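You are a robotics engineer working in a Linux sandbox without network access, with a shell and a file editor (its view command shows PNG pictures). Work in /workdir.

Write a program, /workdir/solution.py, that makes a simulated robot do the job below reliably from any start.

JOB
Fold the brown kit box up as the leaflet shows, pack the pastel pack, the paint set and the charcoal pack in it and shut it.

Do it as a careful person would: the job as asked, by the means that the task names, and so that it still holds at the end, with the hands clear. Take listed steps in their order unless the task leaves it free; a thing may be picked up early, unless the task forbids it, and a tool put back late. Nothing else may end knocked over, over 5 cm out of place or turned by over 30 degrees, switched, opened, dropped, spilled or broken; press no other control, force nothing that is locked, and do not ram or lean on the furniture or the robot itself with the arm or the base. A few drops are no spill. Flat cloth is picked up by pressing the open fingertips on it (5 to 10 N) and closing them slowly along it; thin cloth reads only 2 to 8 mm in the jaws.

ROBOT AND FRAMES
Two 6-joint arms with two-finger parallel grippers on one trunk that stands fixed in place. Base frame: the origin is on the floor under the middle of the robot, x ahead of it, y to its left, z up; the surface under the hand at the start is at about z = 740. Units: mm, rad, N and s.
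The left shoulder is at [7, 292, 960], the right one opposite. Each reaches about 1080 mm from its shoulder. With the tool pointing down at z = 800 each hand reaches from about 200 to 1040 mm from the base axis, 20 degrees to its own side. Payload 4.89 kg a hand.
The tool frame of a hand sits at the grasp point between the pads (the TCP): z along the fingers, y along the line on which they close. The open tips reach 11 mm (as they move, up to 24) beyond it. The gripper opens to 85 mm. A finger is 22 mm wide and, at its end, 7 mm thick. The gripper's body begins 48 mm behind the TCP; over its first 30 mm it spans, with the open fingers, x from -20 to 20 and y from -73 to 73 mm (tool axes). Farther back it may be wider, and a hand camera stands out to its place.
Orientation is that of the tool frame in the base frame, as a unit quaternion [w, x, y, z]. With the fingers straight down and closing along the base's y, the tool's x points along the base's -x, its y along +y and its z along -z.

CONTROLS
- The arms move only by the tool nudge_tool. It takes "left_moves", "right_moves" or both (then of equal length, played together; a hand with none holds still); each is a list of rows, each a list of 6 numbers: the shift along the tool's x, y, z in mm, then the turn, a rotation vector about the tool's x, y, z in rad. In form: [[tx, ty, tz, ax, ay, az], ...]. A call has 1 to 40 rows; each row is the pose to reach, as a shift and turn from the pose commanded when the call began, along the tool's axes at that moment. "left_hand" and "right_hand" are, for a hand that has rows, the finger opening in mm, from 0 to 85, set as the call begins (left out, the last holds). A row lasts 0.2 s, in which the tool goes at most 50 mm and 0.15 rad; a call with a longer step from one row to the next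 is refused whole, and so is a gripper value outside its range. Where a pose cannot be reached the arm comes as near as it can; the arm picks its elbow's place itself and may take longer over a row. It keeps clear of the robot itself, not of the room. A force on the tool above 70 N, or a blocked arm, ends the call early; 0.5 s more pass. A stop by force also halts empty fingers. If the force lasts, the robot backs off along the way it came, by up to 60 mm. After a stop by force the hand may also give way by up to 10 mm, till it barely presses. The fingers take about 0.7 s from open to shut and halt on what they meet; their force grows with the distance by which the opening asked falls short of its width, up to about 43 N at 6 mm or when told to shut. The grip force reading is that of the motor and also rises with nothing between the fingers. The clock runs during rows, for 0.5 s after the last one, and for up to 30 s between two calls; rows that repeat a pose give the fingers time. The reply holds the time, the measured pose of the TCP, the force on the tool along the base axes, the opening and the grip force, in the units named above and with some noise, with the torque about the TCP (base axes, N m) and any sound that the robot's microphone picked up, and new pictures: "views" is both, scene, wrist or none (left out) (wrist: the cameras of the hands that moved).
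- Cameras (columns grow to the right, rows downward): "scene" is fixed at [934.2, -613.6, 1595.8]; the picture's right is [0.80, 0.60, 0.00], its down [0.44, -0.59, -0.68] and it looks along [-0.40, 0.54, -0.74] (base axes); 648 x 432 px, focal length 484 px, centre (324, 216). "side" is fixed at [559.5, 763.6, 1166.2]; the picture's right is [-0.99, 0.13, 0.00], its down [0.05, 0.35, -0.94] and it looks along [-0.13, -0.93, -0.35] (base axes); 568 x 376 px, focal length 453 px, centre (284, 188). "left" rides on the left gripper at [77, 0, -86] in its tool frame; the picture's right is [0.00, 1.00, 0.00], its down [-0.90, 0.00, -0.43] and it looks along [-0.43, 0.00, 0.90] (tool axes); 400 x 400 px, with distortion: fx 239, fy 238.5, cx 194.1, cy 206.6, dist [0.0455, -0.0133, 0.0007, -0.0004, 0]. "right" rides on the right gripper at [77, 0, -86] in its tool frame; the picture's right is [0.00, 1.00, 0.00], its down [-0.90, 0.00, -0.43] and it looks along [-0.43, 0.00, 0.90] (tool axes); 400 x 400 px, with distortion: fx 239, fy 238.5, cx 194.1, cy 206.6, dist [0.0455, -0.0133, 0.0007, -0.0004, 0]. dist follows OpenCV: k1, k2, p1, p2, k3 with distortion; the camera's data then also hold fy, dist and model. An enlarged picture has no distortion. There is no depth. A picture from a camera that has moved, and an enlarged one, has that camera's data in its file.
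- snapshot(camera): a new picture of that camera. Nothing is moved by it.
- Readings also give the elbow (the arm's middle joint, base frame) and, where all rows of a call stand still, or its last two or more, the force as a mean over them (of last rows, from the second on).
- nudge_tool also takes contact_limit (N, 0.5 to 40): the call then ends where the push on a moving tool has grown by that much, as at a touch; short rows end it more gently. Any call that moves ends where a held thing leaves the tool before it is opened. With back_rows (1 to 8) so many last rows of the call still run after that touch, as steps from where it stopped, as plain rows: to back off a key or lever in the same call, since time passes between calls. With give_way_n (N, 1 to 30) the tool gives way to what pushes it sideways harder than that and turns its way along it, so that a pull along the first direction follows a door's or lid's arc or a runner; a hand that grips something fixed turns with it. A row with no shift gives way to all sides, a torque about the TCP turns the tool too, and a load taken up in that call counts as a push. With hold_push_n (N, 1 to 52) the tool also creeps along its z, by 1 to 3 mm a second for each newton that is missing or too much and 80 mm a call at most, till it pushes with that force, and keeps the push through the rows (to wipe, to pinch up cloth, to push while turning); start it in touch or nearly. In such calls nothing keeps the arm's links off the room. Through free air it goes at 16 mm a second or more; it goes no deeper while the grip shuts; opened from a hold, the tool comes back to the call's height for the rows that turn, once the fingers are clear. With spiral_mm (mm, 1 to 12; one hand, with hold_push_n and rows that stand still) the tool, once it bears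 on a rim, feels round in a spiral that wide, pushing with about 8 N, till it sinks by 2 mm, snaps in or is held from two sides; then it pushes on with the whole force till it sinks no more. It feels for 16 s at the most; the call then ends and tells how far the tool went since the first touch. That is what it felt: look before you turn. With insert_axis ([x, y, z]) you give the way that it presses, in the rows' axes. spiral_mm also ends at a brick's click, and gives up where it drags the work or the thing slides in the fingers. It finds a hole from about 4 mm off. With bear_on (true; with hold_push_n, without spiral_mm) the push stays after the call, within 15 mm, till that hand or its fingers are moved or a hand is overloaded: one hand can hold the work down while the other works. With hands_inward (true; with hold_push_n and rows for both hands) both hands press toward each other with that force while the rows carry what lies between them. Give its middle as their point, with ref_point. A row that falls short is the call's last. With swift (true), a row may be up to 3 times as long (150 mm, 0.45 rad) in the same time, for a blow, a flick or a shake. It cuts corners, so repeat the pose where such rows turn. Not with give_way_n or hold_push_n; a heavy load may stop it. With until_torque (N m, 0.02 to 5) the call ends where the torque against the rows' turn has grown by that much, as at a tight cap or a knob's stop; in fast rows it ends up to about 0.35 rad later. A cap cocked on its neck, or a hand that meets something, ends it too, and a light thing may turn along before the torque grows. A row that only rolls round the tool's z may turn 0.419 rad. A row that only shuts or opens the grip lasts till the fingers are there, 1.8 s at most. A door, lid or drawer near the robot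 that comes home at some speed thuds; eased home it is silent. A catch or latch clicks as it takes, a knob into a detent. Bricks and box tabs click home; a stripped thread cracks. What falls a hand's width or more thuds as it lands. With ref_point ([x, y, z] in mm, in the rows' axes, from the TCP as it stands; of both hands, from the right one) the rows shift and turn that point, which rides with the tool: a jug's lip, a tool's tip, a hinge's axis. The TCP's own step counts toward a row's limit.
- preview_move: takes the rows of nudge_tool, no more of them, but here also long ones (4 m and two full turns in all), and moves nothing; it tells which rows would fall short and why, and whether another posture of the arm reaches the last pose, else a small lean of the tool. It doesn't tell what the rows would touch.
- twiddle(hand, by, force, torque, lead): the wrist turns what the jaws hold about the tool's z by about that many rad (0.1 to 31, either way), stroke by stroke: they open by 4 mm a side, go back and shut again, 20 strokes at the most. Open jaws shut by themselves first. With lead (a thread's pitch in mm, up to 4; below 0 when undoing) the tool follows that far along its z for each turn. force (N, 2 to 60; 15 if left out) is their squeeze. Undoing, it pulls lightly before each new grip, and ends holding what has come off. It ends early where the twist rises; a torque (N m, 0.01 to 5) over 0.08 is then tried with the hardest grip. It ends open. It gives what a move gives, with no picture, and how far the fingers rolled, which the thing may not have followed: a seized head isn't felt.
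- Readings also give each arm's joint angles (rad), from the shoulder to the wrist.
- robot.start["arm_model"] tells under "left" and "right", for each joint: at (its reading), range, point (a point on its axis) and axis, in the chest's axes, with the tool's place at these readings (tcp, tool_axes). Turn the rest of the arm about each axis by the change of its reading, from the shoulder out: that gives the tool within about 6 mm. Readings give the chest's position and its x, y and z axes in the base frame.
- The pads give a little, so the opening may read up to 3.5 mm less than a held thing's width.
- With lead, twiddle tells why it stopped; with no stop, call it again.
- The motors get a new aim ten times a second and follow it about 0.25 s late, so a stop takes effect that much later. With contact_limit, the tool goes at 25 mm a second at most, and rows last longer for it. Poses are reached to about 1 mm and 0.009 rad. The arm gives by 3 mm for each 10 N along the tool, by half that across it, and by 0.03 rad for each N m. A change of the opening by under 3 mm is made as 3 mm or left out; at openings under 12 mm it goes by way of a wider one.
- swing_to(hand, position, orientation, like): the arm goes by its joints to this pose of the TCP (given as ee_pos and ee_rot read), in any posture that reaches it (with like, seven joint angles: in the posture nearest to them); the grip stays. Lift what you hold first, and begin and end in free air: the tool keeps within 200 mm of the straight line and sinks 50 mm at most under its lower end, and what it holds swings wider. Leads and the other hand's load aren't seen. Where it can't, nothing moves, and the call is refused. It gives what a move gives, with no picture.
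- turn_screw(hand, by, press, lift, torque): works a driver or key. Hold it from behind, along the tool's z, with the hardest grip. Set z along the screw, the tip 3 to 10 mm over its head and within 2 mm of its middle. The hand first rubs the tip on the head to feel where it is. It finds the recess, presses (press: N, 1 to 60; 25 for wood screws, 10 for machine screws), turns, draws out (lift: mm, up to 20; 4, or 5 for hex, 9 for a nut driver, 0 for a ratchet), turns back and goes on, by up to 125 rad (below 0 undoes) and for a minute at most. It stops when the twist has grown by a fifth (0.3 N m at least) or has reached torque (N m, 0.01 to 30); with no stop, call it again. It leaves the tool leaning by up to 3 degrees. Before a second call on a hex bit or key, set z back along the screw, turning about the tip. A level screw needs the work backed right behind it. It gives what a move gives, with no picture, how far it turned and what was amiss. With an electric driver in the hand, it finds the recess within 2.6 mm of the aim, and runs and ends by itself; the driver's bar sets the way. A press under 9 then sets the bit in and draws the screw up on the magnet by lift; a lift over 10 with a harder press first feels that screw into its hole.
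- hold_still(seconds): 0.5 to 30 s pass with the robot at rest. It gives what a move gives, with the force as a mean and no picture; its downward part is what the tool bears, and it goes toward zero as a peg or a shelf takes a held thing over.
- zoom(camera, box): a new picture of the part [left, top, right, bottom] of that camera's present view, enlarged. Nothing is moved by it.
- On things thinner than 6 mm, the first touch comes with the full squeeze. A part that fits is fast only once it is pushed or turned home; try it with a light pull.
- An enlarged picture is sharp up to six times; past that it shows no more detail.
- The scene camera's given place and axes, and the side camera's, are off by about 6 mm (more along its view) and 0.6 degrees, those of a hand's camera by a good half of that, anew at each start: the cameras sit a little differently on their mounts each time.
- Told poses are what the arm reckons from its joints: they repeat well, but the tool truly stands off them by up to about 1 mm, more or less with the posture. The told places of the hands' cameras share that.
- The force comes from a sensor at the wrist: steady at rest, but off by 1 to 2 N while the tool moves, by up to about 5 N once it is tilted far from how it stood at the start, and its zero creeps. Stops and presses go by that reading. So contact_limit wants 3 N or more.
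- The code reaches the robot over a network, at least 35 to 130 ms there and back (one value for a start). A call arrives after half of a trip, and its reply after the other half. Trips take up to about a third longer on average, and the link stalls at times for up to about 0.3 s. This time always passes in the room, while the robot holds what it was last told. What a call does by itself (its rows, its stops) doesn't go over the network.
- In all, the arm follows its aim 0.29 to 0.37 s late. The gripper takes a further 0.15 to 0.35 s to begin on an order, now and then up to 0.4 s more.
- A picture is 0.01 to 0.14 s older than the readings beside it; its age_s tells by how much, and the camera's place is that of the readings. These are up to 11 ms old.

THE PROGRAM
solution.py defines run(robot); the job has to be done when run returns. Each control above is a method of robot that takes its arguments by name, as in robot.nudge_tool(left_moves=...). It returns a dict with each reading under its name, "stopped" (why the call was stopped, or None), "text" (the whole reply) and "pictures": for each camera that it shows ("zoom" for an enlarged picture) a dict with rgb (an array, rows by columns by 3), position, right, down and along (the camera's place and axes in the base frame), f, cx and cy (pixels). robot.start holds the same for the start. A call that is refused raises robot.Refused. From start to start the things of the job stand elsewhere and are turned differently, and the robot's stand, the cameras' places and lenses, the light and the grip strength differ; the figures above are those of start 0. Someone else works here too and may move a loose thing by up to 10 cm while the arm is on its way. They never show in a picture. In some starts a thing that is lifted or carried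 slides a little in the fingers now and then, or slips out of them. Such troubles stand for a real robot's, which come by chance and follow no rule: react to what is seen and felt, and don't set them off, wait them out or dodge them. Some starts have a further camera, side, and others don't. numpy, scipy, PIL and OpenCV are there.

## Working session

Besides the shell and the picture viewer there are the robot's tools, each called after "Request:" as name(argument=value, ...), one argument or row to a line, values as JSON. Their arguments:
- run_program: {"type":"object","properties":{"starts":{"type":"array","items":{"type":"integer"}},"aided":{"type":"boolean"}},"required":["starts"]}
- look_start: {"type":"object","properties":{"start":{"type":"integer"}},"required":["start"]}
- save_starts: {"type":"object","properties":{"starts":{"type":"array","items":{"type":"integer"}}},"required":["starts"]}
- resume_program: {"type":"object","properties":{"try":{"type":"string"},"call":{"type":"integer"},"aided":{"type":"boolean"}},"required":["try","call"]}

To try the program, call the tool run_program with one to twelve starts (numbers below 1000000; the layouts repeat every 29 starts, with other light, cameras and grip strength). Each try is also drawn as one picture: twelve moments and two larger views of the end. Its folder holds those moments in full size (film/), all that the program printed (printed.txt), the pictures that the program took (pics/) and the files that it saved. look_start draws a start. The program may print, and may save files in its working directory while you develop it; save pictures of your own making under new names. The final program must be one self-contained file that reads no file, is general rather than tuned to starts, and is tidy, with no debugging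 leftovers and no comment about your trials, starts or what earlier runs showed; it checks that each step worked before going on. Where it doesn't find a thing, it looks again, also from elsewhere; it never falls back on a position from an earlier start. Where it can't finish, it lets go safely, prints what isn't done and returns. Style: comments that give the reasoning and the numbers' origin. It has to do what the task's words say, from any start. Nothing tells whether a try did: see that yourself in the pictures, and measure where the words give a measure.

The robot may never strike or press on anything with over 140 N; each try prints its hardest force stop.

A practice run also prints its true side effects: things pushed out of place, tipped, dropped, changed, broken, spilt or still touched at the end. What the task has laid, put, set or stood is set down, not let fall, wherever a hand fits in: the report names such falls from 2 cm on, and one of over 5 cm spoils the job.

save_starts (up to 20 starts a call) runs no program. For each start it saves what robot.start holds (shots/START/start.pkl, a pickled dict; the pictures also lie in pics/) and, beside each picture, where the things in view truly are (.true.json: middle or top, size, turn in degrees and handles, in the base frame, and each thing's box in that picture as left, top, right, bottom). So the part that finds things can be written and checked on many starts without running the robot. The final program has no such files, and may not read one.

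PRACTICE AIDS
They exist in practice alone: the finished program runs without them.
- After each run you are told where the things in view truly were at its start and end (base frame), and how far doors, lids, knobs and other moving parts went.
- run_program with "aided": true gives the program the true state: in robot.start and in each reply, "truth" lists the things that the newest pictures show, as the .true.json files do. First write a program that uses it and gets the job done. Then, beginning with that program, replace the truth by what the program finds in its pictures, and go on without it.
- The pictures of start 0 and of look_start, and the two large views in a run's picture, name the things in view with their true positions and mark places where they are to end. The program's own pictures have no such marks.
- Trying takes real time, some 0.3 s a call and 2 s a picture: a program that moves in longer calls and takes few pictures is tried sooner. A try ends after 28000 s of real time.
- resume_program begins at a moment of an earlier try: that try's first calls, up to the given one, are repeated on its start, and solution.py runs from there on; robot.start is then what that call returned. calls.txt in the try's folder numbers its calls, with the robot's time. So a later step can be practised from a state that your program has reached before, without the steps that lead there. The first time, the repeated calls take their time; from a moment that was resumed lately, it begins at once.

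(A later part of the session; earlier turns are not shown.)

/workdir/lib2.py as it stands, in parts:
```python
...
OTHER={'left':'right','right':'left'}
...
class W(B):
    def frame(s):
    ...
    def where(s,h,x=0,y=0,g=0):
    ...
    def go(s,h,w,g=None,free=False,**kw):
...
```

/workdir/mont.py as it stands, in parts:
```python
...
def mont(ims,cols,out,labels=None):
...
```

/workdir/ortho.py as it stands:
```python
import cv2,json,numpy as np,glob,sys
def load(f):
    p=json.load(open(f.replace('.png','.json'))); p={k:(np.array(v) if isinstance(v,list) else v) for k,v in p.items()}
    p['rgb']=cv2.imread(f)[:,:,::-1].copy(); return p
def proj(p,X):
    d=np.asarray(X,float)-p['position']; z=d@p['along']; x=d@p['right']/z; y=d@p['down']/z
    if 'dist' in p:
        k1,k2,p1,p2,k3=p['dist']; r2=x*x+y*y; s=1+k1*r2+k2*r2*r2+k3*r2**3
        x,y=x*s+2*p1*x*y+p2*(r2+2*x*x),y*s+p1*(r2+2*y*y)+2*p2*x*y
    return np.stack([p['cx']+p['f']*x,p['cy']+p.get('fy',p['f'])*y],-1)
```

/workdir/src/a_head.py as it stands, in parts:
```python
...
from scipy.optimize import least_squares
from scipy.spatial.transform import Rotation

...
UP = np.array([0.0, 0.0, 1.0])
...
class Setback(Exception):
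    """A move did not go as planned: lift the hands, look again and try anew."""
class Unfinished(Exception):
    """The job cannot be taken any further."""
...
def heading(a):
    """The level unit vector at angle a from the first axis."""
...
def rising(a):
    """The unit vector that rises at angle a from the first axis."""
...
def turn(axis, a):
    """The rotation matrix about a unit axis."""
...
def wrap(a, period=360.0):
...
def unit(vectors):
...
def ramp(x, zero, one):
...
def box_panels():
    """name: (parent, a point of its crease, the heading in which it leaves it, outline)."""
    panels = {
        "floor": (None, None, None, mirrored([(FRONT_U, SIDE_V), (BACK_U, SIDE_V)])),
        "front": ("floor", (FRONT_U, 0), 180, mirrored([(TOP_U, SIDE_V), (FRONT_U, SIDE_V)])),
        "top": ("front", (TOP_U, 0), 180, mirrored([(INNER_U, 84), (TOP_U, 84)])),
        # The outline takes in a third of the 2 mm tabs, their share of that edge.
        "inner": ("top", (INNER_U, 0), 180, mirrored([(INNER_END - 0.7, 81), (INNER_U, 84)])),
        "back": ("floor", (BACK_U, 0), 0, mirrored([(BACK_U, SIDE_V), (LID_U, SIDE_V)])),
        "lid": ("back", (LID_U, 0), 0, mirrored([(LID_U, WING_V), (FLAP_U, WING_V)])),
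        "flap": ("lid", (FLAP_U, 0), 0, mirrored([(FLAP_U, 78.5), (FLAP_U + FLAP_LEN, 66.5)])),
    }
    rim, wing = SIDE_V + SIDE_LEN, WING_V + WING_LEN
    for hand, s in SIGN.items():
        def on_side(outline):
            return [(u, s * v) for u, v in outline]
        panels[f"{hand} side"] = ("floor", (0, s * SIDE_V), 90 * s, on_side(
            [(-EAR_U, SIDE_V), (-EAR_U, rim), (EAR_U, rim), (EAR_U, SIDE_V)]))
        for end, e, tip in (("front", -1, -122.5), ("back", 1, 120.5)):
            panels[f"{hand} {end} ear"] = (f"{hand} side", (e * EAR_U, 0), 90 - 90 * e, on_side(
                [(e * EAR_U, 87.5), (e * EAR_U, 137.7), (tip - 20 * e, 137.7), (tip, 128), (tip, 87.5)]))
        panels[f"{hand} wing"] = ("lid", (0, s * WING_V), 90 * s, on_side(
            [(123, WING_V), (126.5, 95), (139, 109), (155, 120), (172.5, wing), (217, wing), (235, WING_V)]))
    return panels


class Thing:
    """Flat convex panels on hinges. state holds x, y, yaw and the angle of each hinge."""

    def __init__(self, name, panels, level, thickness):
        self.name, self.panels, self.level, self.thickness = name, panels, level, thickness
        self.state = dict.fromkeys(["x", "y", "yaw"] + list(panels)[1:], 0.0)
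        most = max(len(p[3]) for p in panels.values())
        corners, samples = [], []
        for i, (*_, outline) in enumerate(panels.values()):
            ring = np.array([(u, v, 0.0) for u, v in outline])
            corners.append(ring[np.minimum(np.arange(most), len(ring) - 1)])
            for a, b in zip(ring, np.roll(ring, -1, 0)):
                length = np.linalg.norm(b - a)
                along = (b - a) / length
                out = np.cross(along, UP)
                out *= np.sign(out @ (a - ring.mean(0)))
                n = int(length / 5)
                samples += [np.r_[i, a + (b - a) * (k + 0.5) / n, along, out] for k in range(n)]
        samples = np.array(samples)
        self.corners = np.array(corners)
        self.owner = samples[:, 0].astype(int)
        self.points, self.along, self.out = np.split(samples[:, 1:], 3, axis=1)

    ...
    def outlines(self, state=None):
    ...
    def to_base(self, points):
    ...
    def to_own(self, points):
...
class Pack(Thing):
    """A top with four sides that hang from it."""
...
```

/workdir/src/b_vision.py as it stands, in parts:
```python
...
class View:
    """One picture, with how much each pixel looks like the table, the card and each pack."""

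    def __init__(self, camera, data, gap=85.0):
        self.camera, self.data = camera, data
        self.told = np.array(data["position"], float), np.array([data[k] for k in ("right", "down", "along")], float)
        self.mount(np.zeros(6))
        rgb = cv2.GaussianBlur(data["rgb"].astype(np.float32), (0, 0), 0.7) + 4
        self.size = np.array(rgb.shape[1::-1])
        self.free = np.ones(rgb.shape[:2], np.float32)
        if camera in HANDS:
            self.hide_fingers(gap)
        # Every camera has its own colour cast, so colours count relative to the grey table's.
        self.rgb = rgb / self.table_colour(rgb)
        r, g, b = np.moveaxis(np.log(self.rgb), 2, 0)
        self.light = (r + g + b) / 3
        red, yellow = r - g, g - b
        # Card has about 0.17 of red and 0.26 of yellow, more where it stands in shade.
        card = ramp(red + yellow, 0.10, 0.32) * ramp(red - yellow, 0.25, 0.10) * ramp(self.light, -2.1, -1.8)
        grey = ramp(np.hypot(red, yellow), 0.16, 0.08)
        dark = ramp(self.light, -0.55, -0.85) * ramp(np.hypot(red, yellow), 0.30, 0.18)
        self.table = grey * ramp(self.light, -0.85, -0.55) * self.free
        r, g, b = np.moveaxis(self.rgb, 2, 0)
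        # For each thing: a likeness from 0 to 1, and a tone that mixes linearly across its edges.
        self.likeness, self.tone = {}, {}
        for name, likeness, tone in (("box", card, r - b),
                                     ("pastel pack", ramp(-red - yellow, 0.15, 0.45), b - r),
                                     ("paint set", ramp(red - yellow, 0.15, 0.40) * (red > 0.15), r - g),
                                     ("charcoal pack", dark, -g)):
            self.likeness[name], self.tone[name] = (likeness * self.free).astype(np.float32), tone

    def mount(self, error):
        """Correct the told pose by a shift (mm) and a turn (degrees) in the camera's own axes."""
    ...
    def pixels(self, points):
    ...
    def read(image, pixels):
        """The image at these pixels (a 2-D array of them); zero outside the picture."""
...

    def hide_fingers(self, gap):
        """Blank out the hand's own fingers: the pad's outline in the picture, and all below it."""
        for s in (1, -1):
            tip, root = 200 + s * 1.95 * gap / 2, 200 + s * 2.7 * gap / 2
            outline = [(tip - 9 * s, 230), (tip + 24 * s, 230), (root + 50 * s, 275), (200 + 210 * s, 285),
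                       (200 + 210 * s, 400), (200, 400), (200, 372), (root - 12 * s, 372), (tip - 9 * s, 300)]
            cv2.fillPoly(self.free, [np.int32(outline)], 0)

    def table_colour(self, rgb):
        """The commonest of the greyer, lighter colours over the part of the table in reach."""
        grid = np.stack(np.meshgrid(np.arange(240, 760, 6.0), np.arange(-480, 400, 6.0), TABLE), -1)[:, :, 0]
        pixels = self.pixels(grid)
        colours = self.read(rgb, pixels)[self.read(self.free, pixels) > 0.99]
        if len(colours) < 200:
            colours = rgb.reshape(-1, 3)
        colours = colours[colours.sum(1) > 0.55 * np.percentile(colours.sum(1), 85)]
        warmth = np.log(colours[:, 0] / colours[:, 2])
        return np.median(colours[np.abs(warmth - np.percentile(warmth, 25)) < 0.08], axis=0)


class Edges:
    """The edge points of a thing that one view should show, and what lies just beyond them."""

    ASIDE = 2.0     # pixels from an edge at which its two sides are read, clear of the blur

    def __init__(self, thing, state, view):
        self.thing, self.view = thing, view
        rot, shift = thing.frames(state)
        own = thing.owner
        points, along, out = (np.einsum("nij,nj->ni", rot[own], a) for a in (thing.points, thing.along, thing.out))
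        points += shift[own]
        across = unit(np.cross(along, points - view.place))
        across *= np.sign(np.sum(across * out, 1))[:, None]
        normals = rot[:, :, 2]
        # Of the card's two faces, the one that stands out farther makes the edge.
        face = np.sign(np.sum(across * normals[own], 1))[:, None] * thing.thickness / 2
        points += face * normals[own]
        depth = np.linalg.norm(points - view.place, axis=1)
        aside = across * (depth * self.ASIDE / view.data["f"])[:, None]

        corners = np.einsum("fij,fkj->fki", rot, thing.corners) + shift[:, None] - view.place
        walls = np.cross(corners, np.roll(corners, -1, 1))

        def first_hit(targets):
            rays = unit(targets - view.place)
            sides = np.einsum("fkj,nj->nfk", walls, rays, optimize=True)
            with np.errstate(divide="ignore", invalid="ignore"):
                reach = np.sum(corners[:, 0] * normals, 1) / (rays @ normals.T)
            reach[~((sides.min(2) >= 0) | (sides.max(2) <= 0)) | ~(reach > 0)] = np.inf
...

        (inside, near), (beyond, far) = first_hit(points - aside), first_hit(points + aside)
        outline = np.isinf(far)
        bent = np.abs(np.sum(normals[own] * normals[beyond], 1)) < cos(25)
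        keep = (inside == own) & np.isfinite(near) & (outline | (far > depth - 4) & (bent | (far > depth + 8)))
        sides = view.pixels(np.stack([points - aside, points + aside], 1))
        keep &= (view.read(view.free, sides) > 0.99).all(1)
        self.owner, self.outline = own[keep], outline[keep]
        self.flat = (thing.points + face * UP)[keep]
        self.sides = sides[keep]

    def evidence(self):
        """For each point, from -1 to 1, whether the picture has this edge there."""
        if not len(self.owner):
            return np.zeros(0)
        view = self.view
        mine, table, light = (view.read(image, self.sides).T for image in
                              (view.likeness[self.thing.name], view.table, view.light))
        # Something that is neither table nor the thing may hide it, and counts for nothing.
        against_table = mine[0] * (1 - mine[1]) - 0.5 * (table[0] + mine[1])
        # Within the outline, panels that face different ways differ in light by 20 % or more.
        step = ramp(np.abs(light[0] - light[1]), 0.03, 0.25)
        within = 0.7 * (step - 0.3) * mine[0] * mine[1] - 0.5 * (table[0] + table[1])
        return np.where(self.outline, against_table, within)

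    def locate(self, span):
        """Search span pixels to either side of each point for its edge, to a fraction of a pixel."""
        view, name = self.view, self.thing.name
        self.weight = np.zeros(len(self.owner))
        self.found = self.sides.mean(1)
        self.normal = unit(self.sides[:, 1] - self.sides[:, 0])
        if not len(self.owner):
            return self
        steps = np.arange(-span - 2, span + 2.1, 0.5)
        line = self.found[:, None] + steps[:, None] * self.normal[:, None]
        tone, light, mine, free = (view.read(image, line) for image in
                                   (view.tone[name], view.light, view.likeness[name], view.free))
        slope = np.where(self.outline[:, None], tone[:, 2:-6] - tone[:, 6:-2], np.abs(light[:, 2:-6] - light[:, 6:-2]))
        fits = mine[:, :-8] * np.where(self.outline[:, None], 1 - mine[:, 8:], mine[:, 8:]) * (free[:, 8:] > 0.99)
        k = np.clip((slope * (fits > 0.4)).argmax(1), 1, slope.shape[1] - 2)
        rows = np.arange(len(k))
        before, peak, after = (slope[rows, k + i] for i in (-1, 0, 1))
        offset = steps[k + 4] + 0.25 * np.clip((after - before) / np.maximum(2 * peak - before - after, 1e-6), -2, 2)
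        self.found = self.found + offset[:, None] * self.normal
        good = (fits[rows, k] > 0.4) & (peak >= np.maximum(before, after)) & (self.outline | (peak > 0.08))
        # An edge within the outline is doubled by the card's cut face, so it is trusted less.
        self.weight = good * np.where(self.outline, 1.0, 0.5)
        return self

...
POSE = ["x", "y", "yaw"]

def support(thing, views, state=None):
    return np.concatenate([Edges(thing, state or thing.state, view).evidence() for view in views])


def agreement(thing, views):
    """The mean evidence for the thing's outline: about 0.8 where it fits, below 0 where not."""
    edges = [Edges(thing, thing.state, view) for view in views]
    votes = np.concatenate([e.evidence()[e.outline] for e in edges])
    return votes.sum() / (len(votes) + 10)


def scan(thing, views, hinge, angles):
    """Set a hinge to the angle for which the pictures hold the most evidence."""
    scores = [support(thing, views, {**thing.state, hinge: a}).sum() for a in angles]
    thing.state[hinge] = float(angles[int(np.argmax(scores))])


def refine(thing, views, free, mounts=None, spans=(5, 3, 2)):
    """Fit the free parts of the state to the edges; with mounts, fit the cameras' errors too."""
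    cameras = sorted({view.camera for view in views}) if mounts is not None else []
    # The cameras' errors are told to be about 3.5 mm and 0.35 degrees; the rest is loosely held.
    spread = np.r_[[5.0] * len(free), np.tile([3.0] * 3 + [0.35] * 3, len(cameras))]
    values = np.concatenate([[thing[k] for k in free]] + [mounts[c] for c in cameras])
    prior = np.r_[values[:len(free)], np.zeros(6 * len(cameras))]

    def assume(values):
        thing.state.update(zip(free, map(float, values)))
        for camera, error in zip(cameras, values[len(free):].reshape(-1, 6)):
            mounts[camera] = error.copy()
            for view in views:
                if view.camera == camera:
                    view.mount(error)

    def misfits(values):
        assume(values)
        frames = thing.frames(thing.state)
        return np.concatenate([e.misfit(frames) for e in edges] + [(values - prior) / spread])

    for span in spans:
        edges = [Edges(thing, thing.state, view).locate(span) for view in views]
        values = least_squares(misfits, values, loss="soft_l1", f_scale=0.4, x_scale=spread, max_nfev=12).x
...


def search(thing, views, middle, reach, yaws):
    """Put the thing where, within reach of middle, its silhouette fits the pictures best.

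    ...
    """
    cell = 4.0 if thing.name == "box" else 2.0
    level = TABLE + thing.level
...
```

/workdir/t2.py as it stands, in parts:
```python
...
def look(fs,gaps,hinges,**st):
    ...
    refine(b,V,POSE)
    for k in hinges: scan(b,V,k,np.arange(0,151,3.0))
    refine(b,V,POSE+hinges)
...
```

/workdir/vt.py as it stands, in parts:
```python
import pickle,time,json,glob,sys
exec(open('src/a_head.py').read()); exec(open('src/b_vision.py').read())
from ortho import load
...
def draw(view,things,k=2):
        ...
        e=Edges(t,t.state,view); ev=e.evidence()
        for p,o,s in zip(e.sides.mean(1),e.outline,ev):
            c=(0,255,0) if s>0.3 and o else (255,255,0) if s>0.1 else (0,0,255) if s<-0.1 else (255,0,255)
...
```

View /workdir/v/a.png

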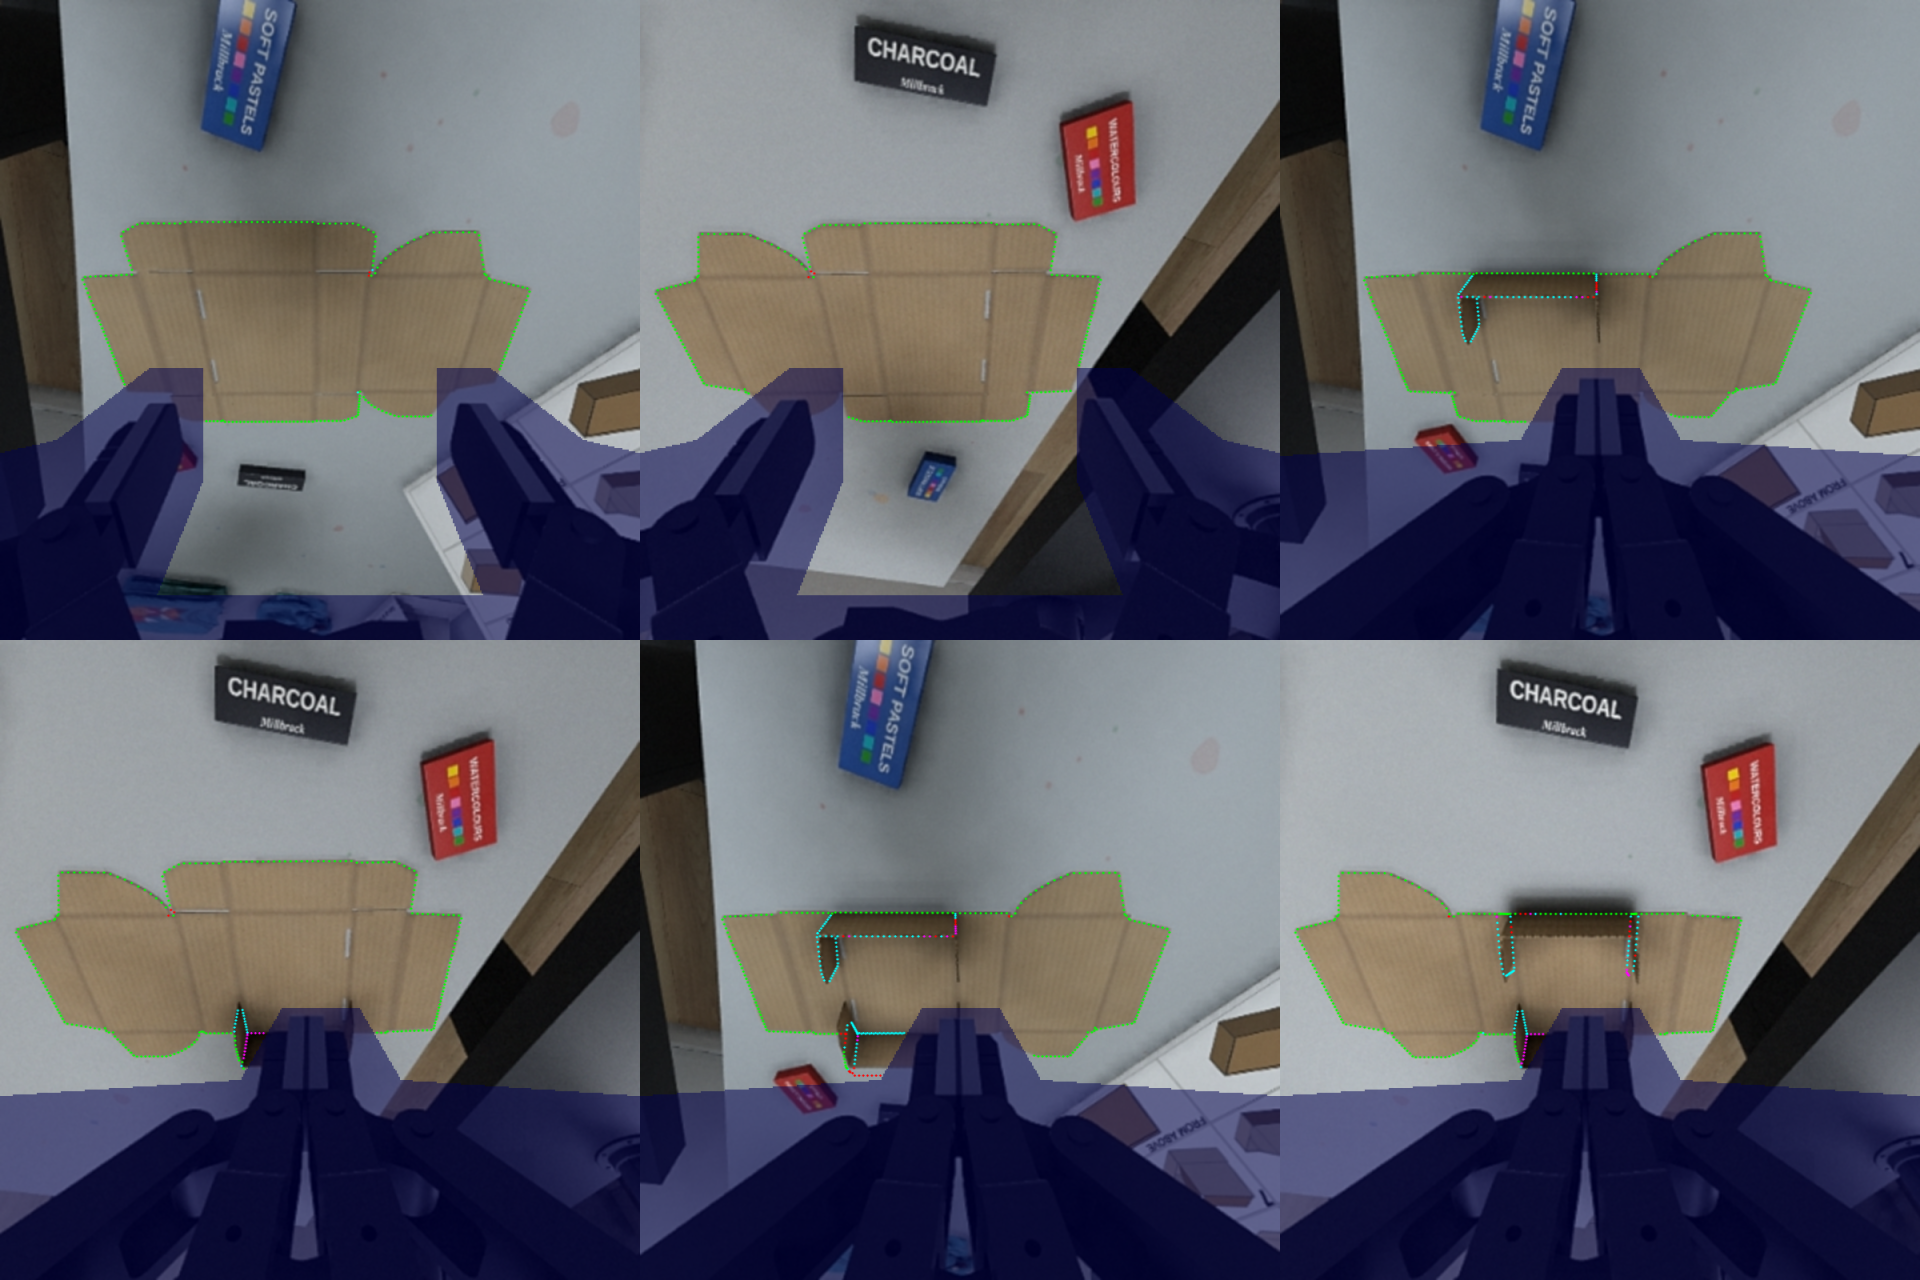

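```bash
cd /workdir && cat > t3.py <<'EOF'
from vt import *
def VW(f,gap): return View(f.split('_')[-1][:-4],load(f),gap)
ims=[]
for f,g in(('runs/025_start2/pics/142_right.png',0),('runs/025_start2/pics/142_left.png',0),('runs/033_start2/pics/383_left.png',85),('runs/033_start2/pics/383_right.png',85)):
    v=VW(f,g); c=(slice(140,300),slice(60,300))
    r,gg,b=np.moveaxis(np.log(v.rgb),2,0)
    g8=lambda x:cv2.cvtColor(np.uint8(np.clip(x,0,1)*255),cv2.COLOR_GRAY2BGR)
    ims+=[cv2.resize(x[c],None,fx=2,fy=2,interpolation=cv2.INTER_NEAREST) for x in(v.data['rgb'][:,:,::-1],g8(v.likeness['box']),g8(1+v.light/3),g8((r-b)/1.0))]
    if '142_right' in f: print(v.data['rgb'][168:192:2,180]); print((v.light[168:192:2,180]).round(2).tolist(),(r-gg)[168:192:2,180].round(2).tolist(),(gg-b)[168:192:2,180].round(2).tolist())
    print(v.data['rgb'][330,60],v.data['rgb'][280,100])
mont(ims,4,'v/a.png')
EOF
python3 t3.py
```

```text
[[ 29  28  28]
 [ 28  23  20]
 [ 40  33  21]
 [ 50  39  25]
 [ 60  46  30]
 [ 62  46  29]
 [ 69  53  35]
 [ 72  59  39]
 [ 84  68  48]
 [142 124  98]
 [143 122  96]
 [146 122  97]]
[-1.7100000381469727, -1.840000033378601, -1.649999976158142, -1.4800000190734863, -1.309999942779541, -1.2899999618530273, -1.1799999475479126, -1.1100000143051147, -0.8899999856948853, -0.4099999964237213, -0.3700000047683716, -0.3499999940395355] [0.05000000074505806, 0.17000000178813934, 0.23000000417232513, 0.27000001072883606, 0.27000001072883606, 0.28999999165534973, 0.27000001072883606, 0.23000000417232513, 0.2199999988079071, 0.18000000715255737, 0.1899999976158142, 0.20000000298023224] [0.05999999865889549, 0.1899999976158142, 0.4000000059604645, 0.41999998688697815, 0.4099999964237213, 0.4399999976158142, 0.4099999964237213, 0.4099999964237213, 0.3400000035762787,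 0.25, 0.25, 0.25]
[55 58 60] [174 179 183]
[135 144 148] [119  74  96]
[6 7 7] [141 149 155]
[31 34 36] [24 19 14]
```

View /workdir/v/a.png

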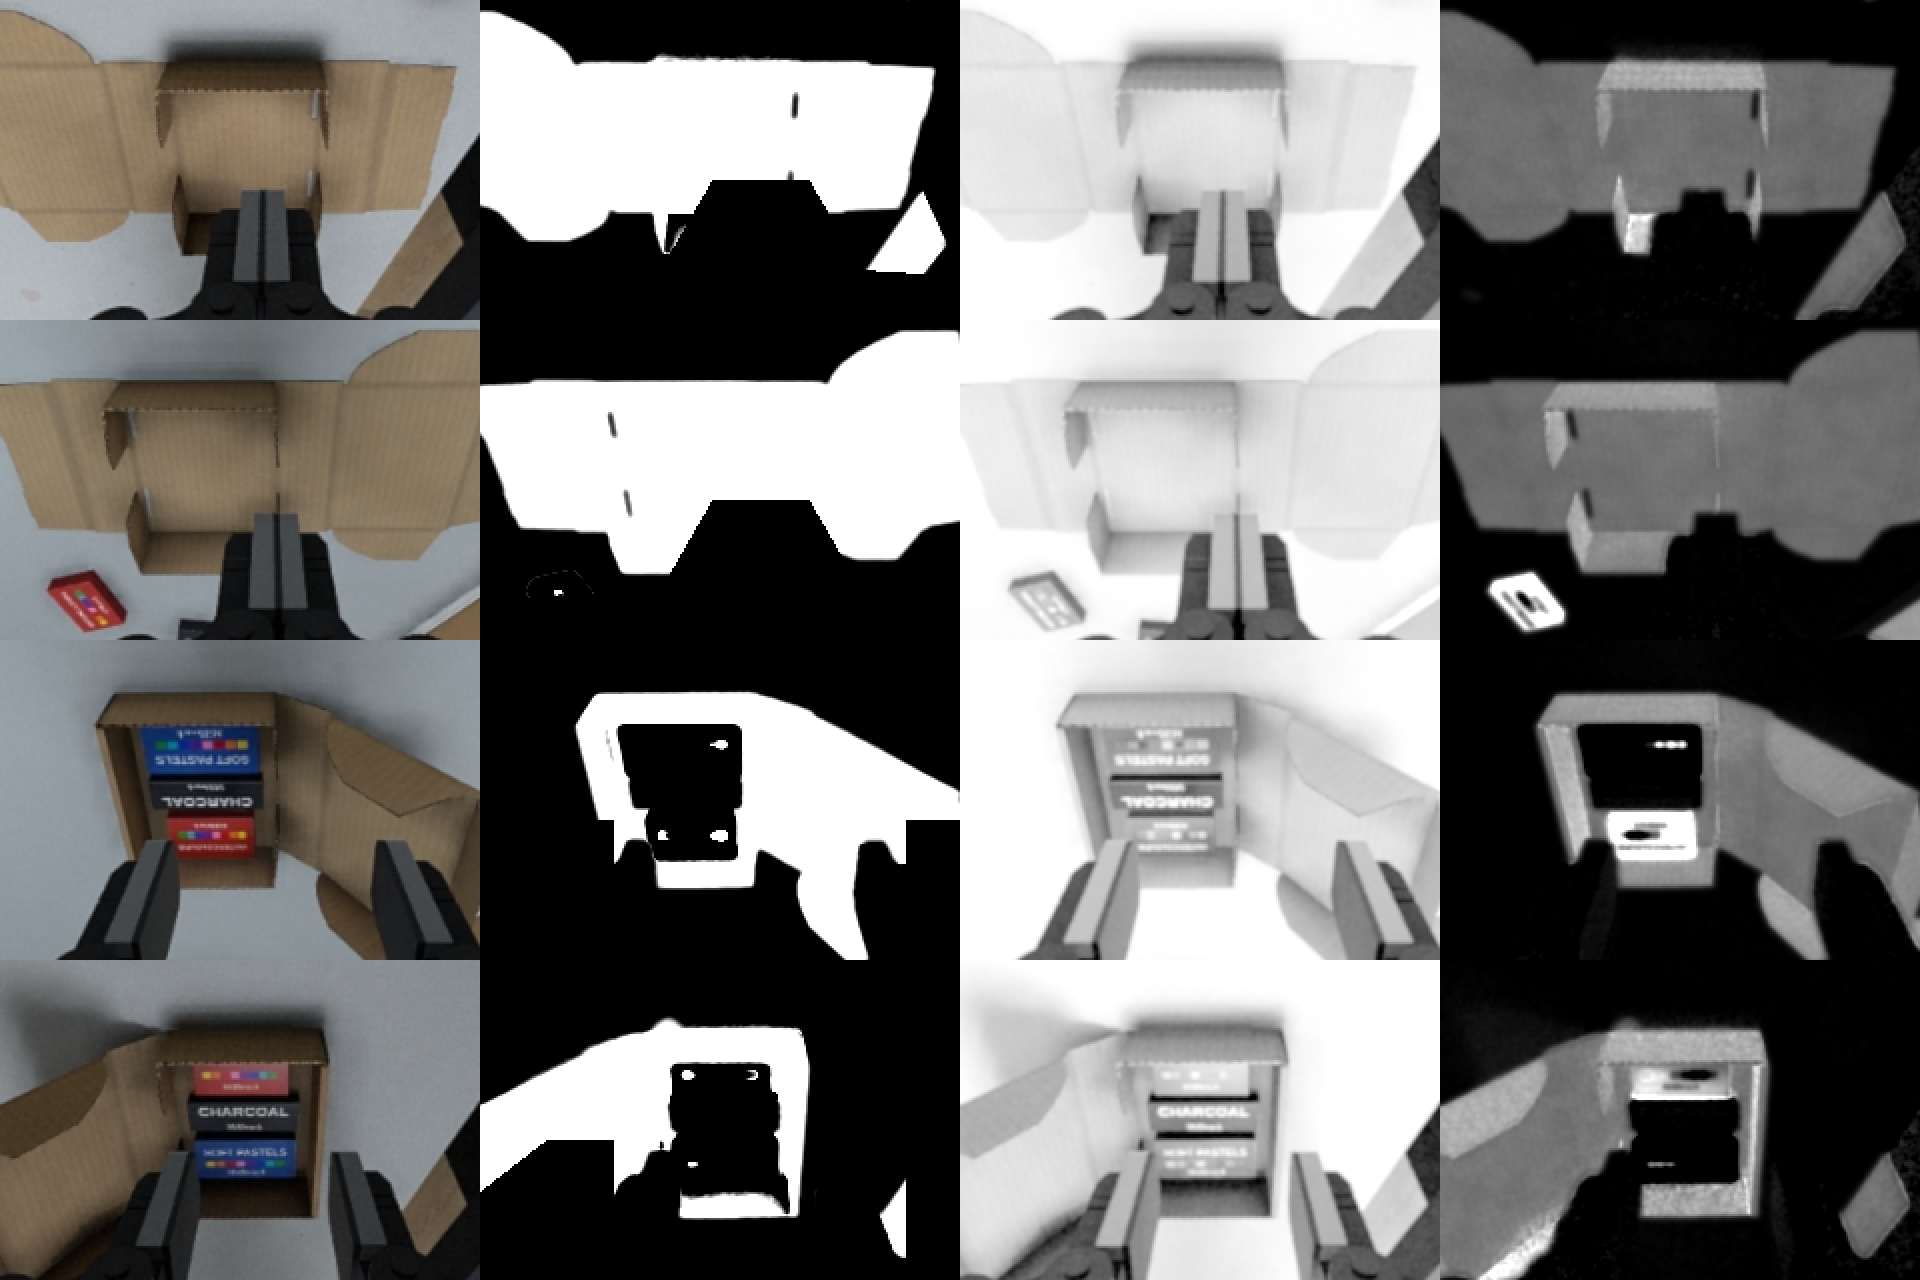

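```bash
cd /workdir && python3 - <<'EOF'
s=open('src/b_vision.py').read()
s=s.replace('''        # Card has about 0.17 of red and 0.26 of yellow, more where it stands in shade.
        card = ramp(red + yellow, 0.10, 0.32) * ramp(red - yellow, 0.25, 0.10) * ramp(self.light, -2.1, -1.8)
''','''        # Card has about 0.17 of red and 0.26 of yellow. In shade, lit by other card, it is
        # browner still, and so is the table beside it.
        brown = red + yellow
        card = ramp(brown - 0.12 * ramp(self.light, -0.4, -1.4), 0.12, 0.32) * ramp(red - yellow, 0.25, 0.10)
        # Both effects mark off panels that face different ways.
        self.shade = 1.5 * np.clip(brown, 0, 1) - 0.6 * self.light
''')
s=s.replace("(view.likeness[self.thing.name], view.table, view.light))","(view.likeness[self.thing.name], view.table, view.shade))")
s=s.replace("mine, table, light = (view.read","mine, table, shade = (view.read")
s=s.replace('''        # Within the outline, panels that face different ways differ in light by 20 % or more.
        step = ramp(np.abs(light[0] - light[1]), 0.03, 0.25)''','''        step = ramp(np.abs(shade[0] - shade[1]), 0.04, 0.3)''')
s=s.replace("tone, light, mine, free = (view.read","tone, shade, mine, free = (view.read").replace("(view.tone[name], view.light, view.likeness[name], view.free))","(view.tone[name], view.shade, view.likeness[name], view.free))").replace("np.abs(light[:, 2:-6] - light[:, 6:-2])","np.abs(shade[:, 2:-6] - shade[:, 6:-2])")
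open('src/b_vision.py','w').write(s)
s=open('t2.py').read()
s=s.replace("    for k in hinges: scan(b,V,k,np.arange(0,151,3.0))","    for k in hinges: print(k,[int(support(b,V,{**b.state,k:a}).sum()) for a in range(50,110,3)]); scan(b,V,k,np.arange(0,151,3.0))")
open('t2.py','w').write(s)
EOF
python3 t2.py
```

```text
0.41460972099999993 [423.8, -108.9, 17.2] {'left': array([ 0. , -3.3, -1. ,  0.4,  0.3, -0.1]), 'right': array([ 4.7, -5.1, -0.6,  0.4,  0.4, -0.2])} [np.float32(0.92), np.float32(0.86), np.float32(0.93), np.float32(0.93)]
left side [390, 392, 397, 446, 453, 488, 453, 454, 455, 457, 466, 471, 473, 467, 469, 470, 467, 468, 466, 462]
left front ear [463, 464, 465, 466, 466, 467, 468, 467, 468, 470, 472, 478, 476, 474, 473, 468, 466, 467, 466, 465]
left back ear [457, 460, 459, 460, 460, 462, 464, 466, 468, 472, 477, 484, 489, 490, 488, 481, 471, 465, 464, 463]
1.9 {'x': 425.4, 'y': -109.9, 'yaw': 17.1, 'left side': 83.8, 'left front ear': 85.9, 'left back ear': 88.9} [np.float32(0.94), np.float32(0.93)]
right side [435, 438, 434, 466, 481, 503, 485, 477, 477, 482, 496, 500, 501, 486, 483, 476, 467, 464, 462, 460]
right front ear [487, 487, 490, 490, 490, 490, 492, 493, 495, 498, 502, 506, 511, 512, 511, 511, 505, 491, 492, 492]
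right back ear [509, 509, 510, 510, 511, 511, 513, 514, 515, 514, 513, 512, 512, 520, 523, 521, 517, 514, 513, 511]
1.9 {'x': 425.6, 'y': -110.3, 'yaw': 16.8, 'right side': 62.2, 'right front ear': 87.9, 'right back ear': 92.1} [np.float32(0.81), np.float32(0.93)]
```

```bash
cd /workdir && cat >> t2.py <<'EOF'
V=[VW(R+'142_left.png',0),VW(R+'142_right.png',0)]
for v in V: v.mount(M[v.camera])
b.state.update({'right front ear':86,'right back ear':86})
names=list(b.panels)
for a in (59,62,65,68,74,80,86):
    out=[]
    for v in V:
        e=Edges(b,{**b.state,'right side':a},v); ev=e.evidence()
        out.append({names[i][:11]+('o' if o else 'i'):(int(m.sum()),round(float(ev[m].sum()))) for i in range(len(names)) for o in (1,0) if (m:=(e.owner==i)&(e.outline==o)).any() and names[i] in('floor','right side','right front ear','right back ear')})
    print(a,out)
EOF
python3 t2.py | tail -7
```

```text
59 [{'floori': (12, 6), 'right sideo': (5, -2), 'right sidei': (12, 6), 'right fronto': (16, -4), 'right fronti': (24, 4)}, {'floori': (5, 2), 'right sideo': (22, 12), 'right sidei': (28, 1), 'right fronto': (7, 4), 'right fronti': (29, 8), 'right back o': (9, 6), 'right back i': (29, -2)}]
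62 [{'floori': (12, 6), 'right sideo': (8, -4), 'right sidei': (12, 6), 'right fronto': (16, -4), 'right fronti': (23, 5)}, {'flooro': (25, 23), 'floori': (5, 2), 'right fronto': (9, 9), 'right fronti': (28, 8), 'right back o': (9, 9), 'right back i': (29, 0)}]
65 [{'floori': (12, 6), 'right sideo': (8, -4), 'right sidei': (12, 6), 'right fronto': (15, -3), 'right fronti': (24, 6)}, {'flooro': (25, 23), 'floori': (5, 2), 'right sideo': (25, 24), 'right sidei': (21, -1), 'right fronto': (9, 8), 'right fronti': (27, 8), 'right back o': (10, 10), 'right back i': (28, 1)}]
68 [{'floori': (12, 6), 'right sideo': (8, -4), 'right sidei': (12, 6), 'right fronto': (14, -1), 'right fronti': (24, 8)}, {'floori': (5, 2), 'right sideo': (37, 34), 'right sidei': (25, 4), 'right fronti': (31, 10), 'right back o': (1, 0), 'right back i': (32, 3)}]
74 [{'floori': (12, 6), 'right sideo': (8, -4), 'right sidei': (7, 3), 'right fronto': (13, 6), 'right fronti': (25, 11)}, {'floori': (5, 2), 'right sideo': (29, 27), 'right sidei': (38, 3), 'right fronti': (25, 8), 'right back i': (28, 6)}]
80 [{'floori': (12, 6), 'right sideo': (8, 0), 'right fronto': (11, 10), 'right fronti': (27, 11)}, {'floori': (5, 2), 'right sideo': (27, 25), 'right sidei': (41, 19), 'right fronti': (21, 7), 'right back i': (25, 10)}]
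86 [{'floori': (12, 6), 'right sideo': (10, 9), 'right fronto': (10, 10), 'right fronti': (28, 10)}, {'floori': (5, 2), 'right sideo': (26, 24), 'right sidei': (42, 16), 'right fronti': (20, 5), 'right back i': (23, 11)}]
```

```bash
cd /workdir && python3 - <<'EOF'
s=open('src/b_vision.py').read()
a=s.index("        # Of the card's two faces"); b=s.index("        corners = np.einsum(\"fij,fkj->fki\", rot, thing.corners) + shift[:, None] - view.place")
s=s[:a]+'''        facing = np.sum(across * normals[own], 1)
        depth = np.linalg.norm(points - view.place, axis=1)
        aside = across * (depth * self.ASIDE / view.data["f"] + np.abs(facing) * thing.thickness / 2)[:, None]

'''+s[b:]
s=s.replace('''        self.flat = (thing.points + face * UP)[keep]
        self.sides = sides[keep]
''','''        # Of the card's two faces, the one that stands out farther makes the outline.
        face = (outline * np.sign(facing) * thing.thickness / 2)[:, None]
        self.flat = (thing.points + face * UP)[keep]
        self.sides, self.at = sides[keep], view.pixels((points + face * normals[own])[keep])
        # Points that crowd together in the picture share one vote.
        spacing = thing.SPACING * view.data["f"] / depth[keep]
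        self.share = 1 / np.maximum(1 - cdist(self.at, self.at) / spacing, 0).sum(0)
''')
s=s.replace("return np.where(self.outline, against_table, within)","return self.share * np.where(self.outline, against_table, within)")
s=s.replace("self.found = self.sides.mean(1)","self.found = self.at")
s=s.replace("self.weight = good * np.where(self.outline, 1.0, 0.5)","self.weight = good * np.where(self.outline, 1.0, 0.5) * np.sqrt(self.share)")
s=s.replace('''    votes = np.concatenate([e.evidence()[e.outline] for e in edges])
    return votes.sum() / (len(votes) + 10)''','''    return float(sum(e.evidence()[e.outline].sum() for e in edges) / (sum(e.share[e.outline].sum() for e in edges) + 10))''')
open('src/b_vision.py','w').write(s)
s=open('src/a_head.py').read()
s=s.replace("from scipy.spatial.transform","from scipy.spatial.distance import cdist\nfrom scipy.spatial.transform")
s=s.replace('''    def __init__(self, name, panels, level, thickness):''','''    SPACING = 5.0       # between the points by which its edges are traced

    def __init__(self, name, panels, level, thickness):''').replace("n = int(length / 5)","n = int(length / self.SPACING)")
open('src/a_head.py','w').write(s)
EOF
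sed -i 's/zip(e.sides.mean(1),e.outline,ev)/zip(e.at,e.outline,ev\/np.maximum(e.share,1e-6))/' vt.py; python3 t2.py | head -9
```

```text
0.42038598299999985 [423.8, -108.9, 17.2] {'left': array([ 0.2, -3.3, -1. ,  0.4,  0.3, -0.1]), 'right': array([ 4.6, -5.1, -0.6,  0.4,  0.4, -0.2])} [0.93, 0.88, 0.94, 0.94]
left side [376, 377, 384, 425, 426, 426, 424, 430, 432, 435, 442, 449, 448, 444, 440, 443, 440, 439, 438, 435]
left front ear [440, 441, 443, 445, 446, 446, 447, 447, 447, 448, 449, 453, 453, 451, 451, 450, 447, 446, 446, 445]
left back ear [435, 437, 437, 439, 440, 442, 443, 446, 447, 450, 453, 461, 462, 463, 462, 456, 449, 446, 445, 444]
2.0 {'x': 425.4, 'y': -109.9, 'yaw': 17.1, 'left side': 84.3, 'left front ear': 86.0, 'left back ear': 88.9} [0.94, 0.93]
right side [403, 405, 411, 411, 431, 434, 435, 440, 434, 441, 459, 465, 463, 457, 447, 440, 432, 428, 426, 425]
right front ear [444, 444, 445, 447, 449, 451, 453, 454, 456, 459, 467, 469, 471, 469, 468, 461, 456, 453, 448, 449]
right back ear [465, 467, 467, 467, 467, 467, 467, 470, 471, 472, 471, 472, 475, 475, 473, 471, 469, 467, 466, 466]
2.0 {'x': 425.5, 'y': -110.2, 'yaw': 16.8, 'right side': 84.4, 'right front ear': 86.4, 'right back ear': 87.4} [0.94, 0.93]
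```

```bash
cd /workdir && python3 - <<'EOF'
s=open('src/b_vision.py').read()
s=s.replace("def __init__(self, camera, data, gap=85.0):","def __init__(self, camera, data):")
s=s.replace('''        self.size = np.array(rgb.shape[1::-1])
''','')
s=s.replace('''            self.hide_fingers(gap)
''','''            self.free[228:] = 0     # the hand's own fingertips begin at row 237
''')
a=s.index("    def hide_fingers"); b=s.index("    def table_colour"); s=s[:a]+s[b:]
s=s.replace('''    ASIDE = 2.0     # pixels from an edge at which its two sides are read, clear of the blur

    def __init__(self, thing, state, view):
''','''    def __init__(self, thing, state, view, margin=2.0):
        """margin: pixels from an edge at which its two sides are read; 2 is just clear of the blur."""
''').replace("self.ASIDE","margin")
a=s.index("def support("); b=s.index("def agreement"); s=s[:a]+s[b:]
a=s.index("def scan("); b=s.index("def refine"); s=s[:a]+'''def scan(thing, views, guesses, margin=2.0):
    """Adopt the one of these sets of hinge angles for which the pictures hold the most evidence."""
    def score(guess):
        return sum(Edges(thing, {**thing.state, **guess}, view, margin).evidence().sum() for view in views)
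    thing.state.update(max(guesses, key=score))


'''+s[b:]
s=s.replace('''cell = 4.0 if thing.name == "box" else 2.0''','''cell = 4.0 if thing.name == "box" else 3.0''')
open('src/b_vision.py','w').write(s)
EOF
cat > src/c_arm.py <<'EOF'
# ------------------------------------------------------------------------------------ arms

DOWN = np.diag([-1.0, 1.0, -1.0])       # fingers straight down, camera toward the robot
CAMERA = np.array([77.0, 0.0, -86.0])   # the hand camera's place in the tool frame
FINGER = 11.0                           # half a finger's width


def tip_length(gap):
    """How far the fingertips reach beyond the TCP: they swing on links 57 mm long."""
    return np.sqrt(57.0 ** 2 - (gap / 2 - 6) ** 2) - 33.1


def attitude(facing, lean=(0, 0)):
    """The tool with its camera on the heading facing, and the wrist leaning by the level vector lean."""
    tilt = Rotation.from_rotvec(np.cross(UP, [*lean[:2], 0.0]), degrees=True).as_matrix()
    return tilt @ turn(UP, facing - 180) @ DOWN


def facing_and_lean(rot):
    """The inverse of attitude."""
    wrist = -rot[:, 2]
    lean = unit(wrist[:2]) * np.degrees(np.arccos(np.clip(wrist[2], -1, 1)))
    upright = (attitude(180, lean) @ DOWN).T @ rot
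    return np.degrees(np.arctan2(upright[1, 0], upright[0, 0])), lean


def turn_between(a, b):
    return Rotation.from_matrix(a.T @ b).as_rotvec()


class Arm:
    """One arm, moved by poses (position, rotation matrix) of its TCP in the base frame."""

    def __init__(self, robot, name):
        self.robot, self.name, self.reply = robot, name, robot.start
        self.aim = self.pose        # rows count from the commanded pose, so it is kept track of

    @property
    def pose(self):
        w, x, y, z = self.reply[f"{self.name}_ee_rot"]
        return np.array(self.reply[f"{self.name}_ee_pos"], float), Rotation.from_quat([x, y, z, w]).as_matrix()

    @property
    def force(self):
        return np.array(self.reply[f"{self.name}_wrist_force"], float)

    @property
    def gap(self):
        return self.reply[f"{self.name}_finger_gap"]

    def rows(self, poses):
        place, rot = self.aim
        return [np.r_[(p - place) @ rot, turn_between(rot, r)].tolist() for p, r in poses]

    def move(self, poses, step=40.0, gap=None, touch=None, spin=0.14, **options):
        """Go through the poses, by at most step mm and spin rad a row. True if it ended at a touch."""
        path = []
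        for (p0, r0), (p1, r1) in zip([self.aim] + poses, poses):
            twist = turn_between(r0, r1)
            n = int(max(np.linalg.norm(p1 - p0) / step, np.linalg.norm(twist) / spin) + 0.999) or 1
            path += [(p0 + (p1 - p0) * k / n, r0 @ Rotation.from_rotvec(twist * k / n).as_matrix())
                     for k in range(1, n + 1)]
        if touch is not None:
            options["contact_limit"] = touch
        if gap is not None:
            options[f"{self.name}_hand"] = float(gap)
        for first in range(0, len(path), 40):
            part = path[first:first + 40]
            self.reply = self.robot.nudge_tool(**{f"{self.name}_moves": self.rows(part)}, **options)
            why = self.reply["stopped"]
            self.aim = self.pose if why else part[-1]
            if why and touch is not None and "as much as was asked" in why:
                return True
            if why and "left the tool" not in why:
                raise Setback(f"the {self.name} arm was stopped")
            if why:
                return False
        return False

    def feel(self, poses, step=5.0, limit=5.0, **options):
        """A move through what should be free air."""
        if self.move(poses, step, touch=limit, **options):
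            raise Setback(f"the {self.name} hand met something")

    def grip(self, gap):
        self.move([self.aim] * 3, gap=gap)

    def wait(self, seconds):
        self.reply = self.robot.hold_still(seconds=seconds)

    def lift(self, height):
        """Rise straight up till the fingertips are at this height over the table."""
        place, rot = self.aim
        rise = TABLE + height + tip_length(0) - place[2]
        if rise > 1:
            self.move([(place + rise * UP, rot)], 25)
            self.aim = self.pose

    def travel(self, ways, height, gap=None):
        """Go, at this height or above, to the first pose of the first way that the arm can follow.

        The wrist rolls only 175 degrees to either side, and the arm has to stay clear of the
        robot, so each way is previewed with the roll going round the short way, then the long.
        Returns the index of the way taken.
        """
        self.lift(height)
        start, rot = self.aim
        facing, lean = facing_and_lean(rot)
        for index, way in enumerate(ways):
            goal, goal_rot = way[0]
            goal_facing, goal_lean = facing_and_lean(goal_rot)
            over = np.r_[goal[:2], max(goal[2], TABLE + height + tip_length(0))]
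            short = wrap(goal_facing - facing)
            for roll in (short, short - np.copysign(360, short)):
                route = [(start + (over - start) * t, attitude(facing + roll * t, lean + (goal_lean - lean) * t))
                         for t in np.linspace(0, 1, 3 + int(abs(roll) / 45))[1:]]
                preview = self.robot.preview_move(**{f"{self.name}_moves": self.rows(route + way)})
                if "fall short" not in preview["text"]:
                    # The repeated rows let the arm, which follows 0.3 s late, catch up at the corner.
                    self.move(route + route[-1:] + [way[0]] * 2, gap=gap)
                    self.aim = self.pose
                    if np.linalg.norm(self.aim[0] - goal) > 12:
                        raise Setback(f"the {self.name} arm fell short")
                    return index
        raise Setback(f"the {self.name} arm cannot get there")


EOF
cat > src/d_job.py <<'EOF'
# --------------------------------------------------------------------------------- the job

def patch(middle, angle, length, width):
    """The corners of a level rectangle."""
    return np.array([np.asarray(middle)[:2] + (a * length * heading(angle) + b * width * heading(angle + 90))[:2] / 2
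                     for a, b in ((1, 1), (-1, 1), (-1, -1), (1, -1))])


def clearance(a, b):
    """The widest gap between two convex outlines, seen from above; below 0 where they overlap."""
    a, b = a[:, :2], b[:, :2]
    sides = np.vstack([a - np.roll(a, 1, 0), b - np.roll(b, 1, 0)])
    sides = sides[np.linalg.norm(sides, axis=1) > 1e-3]
    normals = unit(sides[:, ::-1] * [1, -1]).T
    return np.maximum((a @ normals).min(0) - (b @ normals).max(0), (b @ normals).min(0) - (a @ normals).max(0)).max()


def angles(hinge, low, high, step=3):
    return [{hinge: float(a)} for a in np.arange(low, high + 0.1, step)]


def roll_angles(total):
    """How a bend divides between the two creases of the 5 mm wall top: the outer one gives first."""
    top = float(np.interp(total, [0, 100, 180], [0, 10, 88]))
    return {"top": top, "inner": total - top}


class Job:
    TRIES = 6

    def __init__(self, robot):
        self.robot = robot
        self.arms = {hand: Arm(robot, hand) for hand in HANDS}
        self.mounts = {hand: np.zeros(6) for hand in HANDS}
        self.box = Thing("box", box_panels(), CARD / 2, CARD)
        self.packs = [Pack("pastel pack", 95, 48, 18), Pack("paint set", 80, 52, 17), Pack("charcoal pack", 100, 32, 16)]
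        self.loose = list(self.packs)   # those not yet in the box
        self.overviews = []             # pictures of the table around the blank
        self.height = 125.0             # of the fingertips in transit: the front wall unrolled stands 110
        self.holder = None              # (hand, spot) while a fingertip holds the card down
        self.parked = set()
        self.carrying = None            # (hand, pack)
        self.peaks = {}                 # how far each crease was last bent

    # ---- places

    def pose(self, point, facing, lean=(0, 0), x=0.0, y=0.0, gap=0.0):
        """The TCP's pose that puts the point (x, y) of the fingertips' plane at a point of the box frame."""
        rot = turn(UP, self.box["yaw"]) @ attitude(facing, lean)
        return self.box.to_base(point) - rot @ [x, y, tip_length(gap)], rot

    def tip(self, hand, x=0.0):
        place, rot = self.arms[hand].pose
        return self.box.to_own(place + rot @ [x, 0, tip_length(0)])

    def travel(self, hand, ways, gap=None, height=None):
        self.parked.discard(hand)
        if self.holder and self.holder[0] == hand:
            self.holder = None
        return self.arms[hand].travel(ways, height or self.height, gap)

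    def park(self, hand):
        """Stand the hand off on its own side, clear of the other arm's work."""
        if hand not in self.parked:
            s = SIGN[hand]
            place = np.array([430, self.box["y"] + 330 * s, TABLE + 280])
            self.travel(hand, [[(place + [dx, 0, 0], attitude(90 * s + 30 * s))] for dx in (0, 60)])
            self.parked.add(hand)

    @property
    def front_hand(self):
        """The arms must not cross, so each end of the box goes to the arm toward which it is turned."""
        return "right" if sin(self.box["yaw"]) > 0 else "left"

    # ---- looking

    def picture(self, hand):
        view = View(hand, self.robot.snapshot(camera=hand)["pictures"][hand])
        view.mount(self.mounts[hand])
        return view

    def look(self, hand, target, distance=250, tilt=25, azimuth=None):
        """A picture of a point of the box frame, from that far, that tilted and (by default) the hand's side."""
        def eye_pose(azimuth):
            # The middle of what the fingers leave free lies 7.5 degrees off the tool's axis.
            rot = turn(UP, self.box["yaw"]) @ attitude(azimuth, (tilt - 7.5) * heading(azimuth))
            eye = self.box.to_base(target + distance * (sin(tilt) * heading(azimuth) + cos(tilt) * UP))
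            return eye - rot @ CAMERA, rot
        azimuth = 90 * SIGN[hand] if azimuth is None else azimuth
        self.travel(hand, [[eye_pose(azimuth + d)] for d in (0, 20, -20, 45, -45)])
        return self.picture(hand)

    def sweep_table(self):
        """Pictures of all the table in reach, from high above."""
        views = []
        for hand, s in SIGN.items():
            for x, y in ((380, 60), (560, 60), (560, 280), (380, 280)):
                self.travel(hand, [[(np.array([x, y * s, TABLE + 360.0]), attitude(f))] for f in (180, 120 * s)])
                views.append(self.picture(hand))
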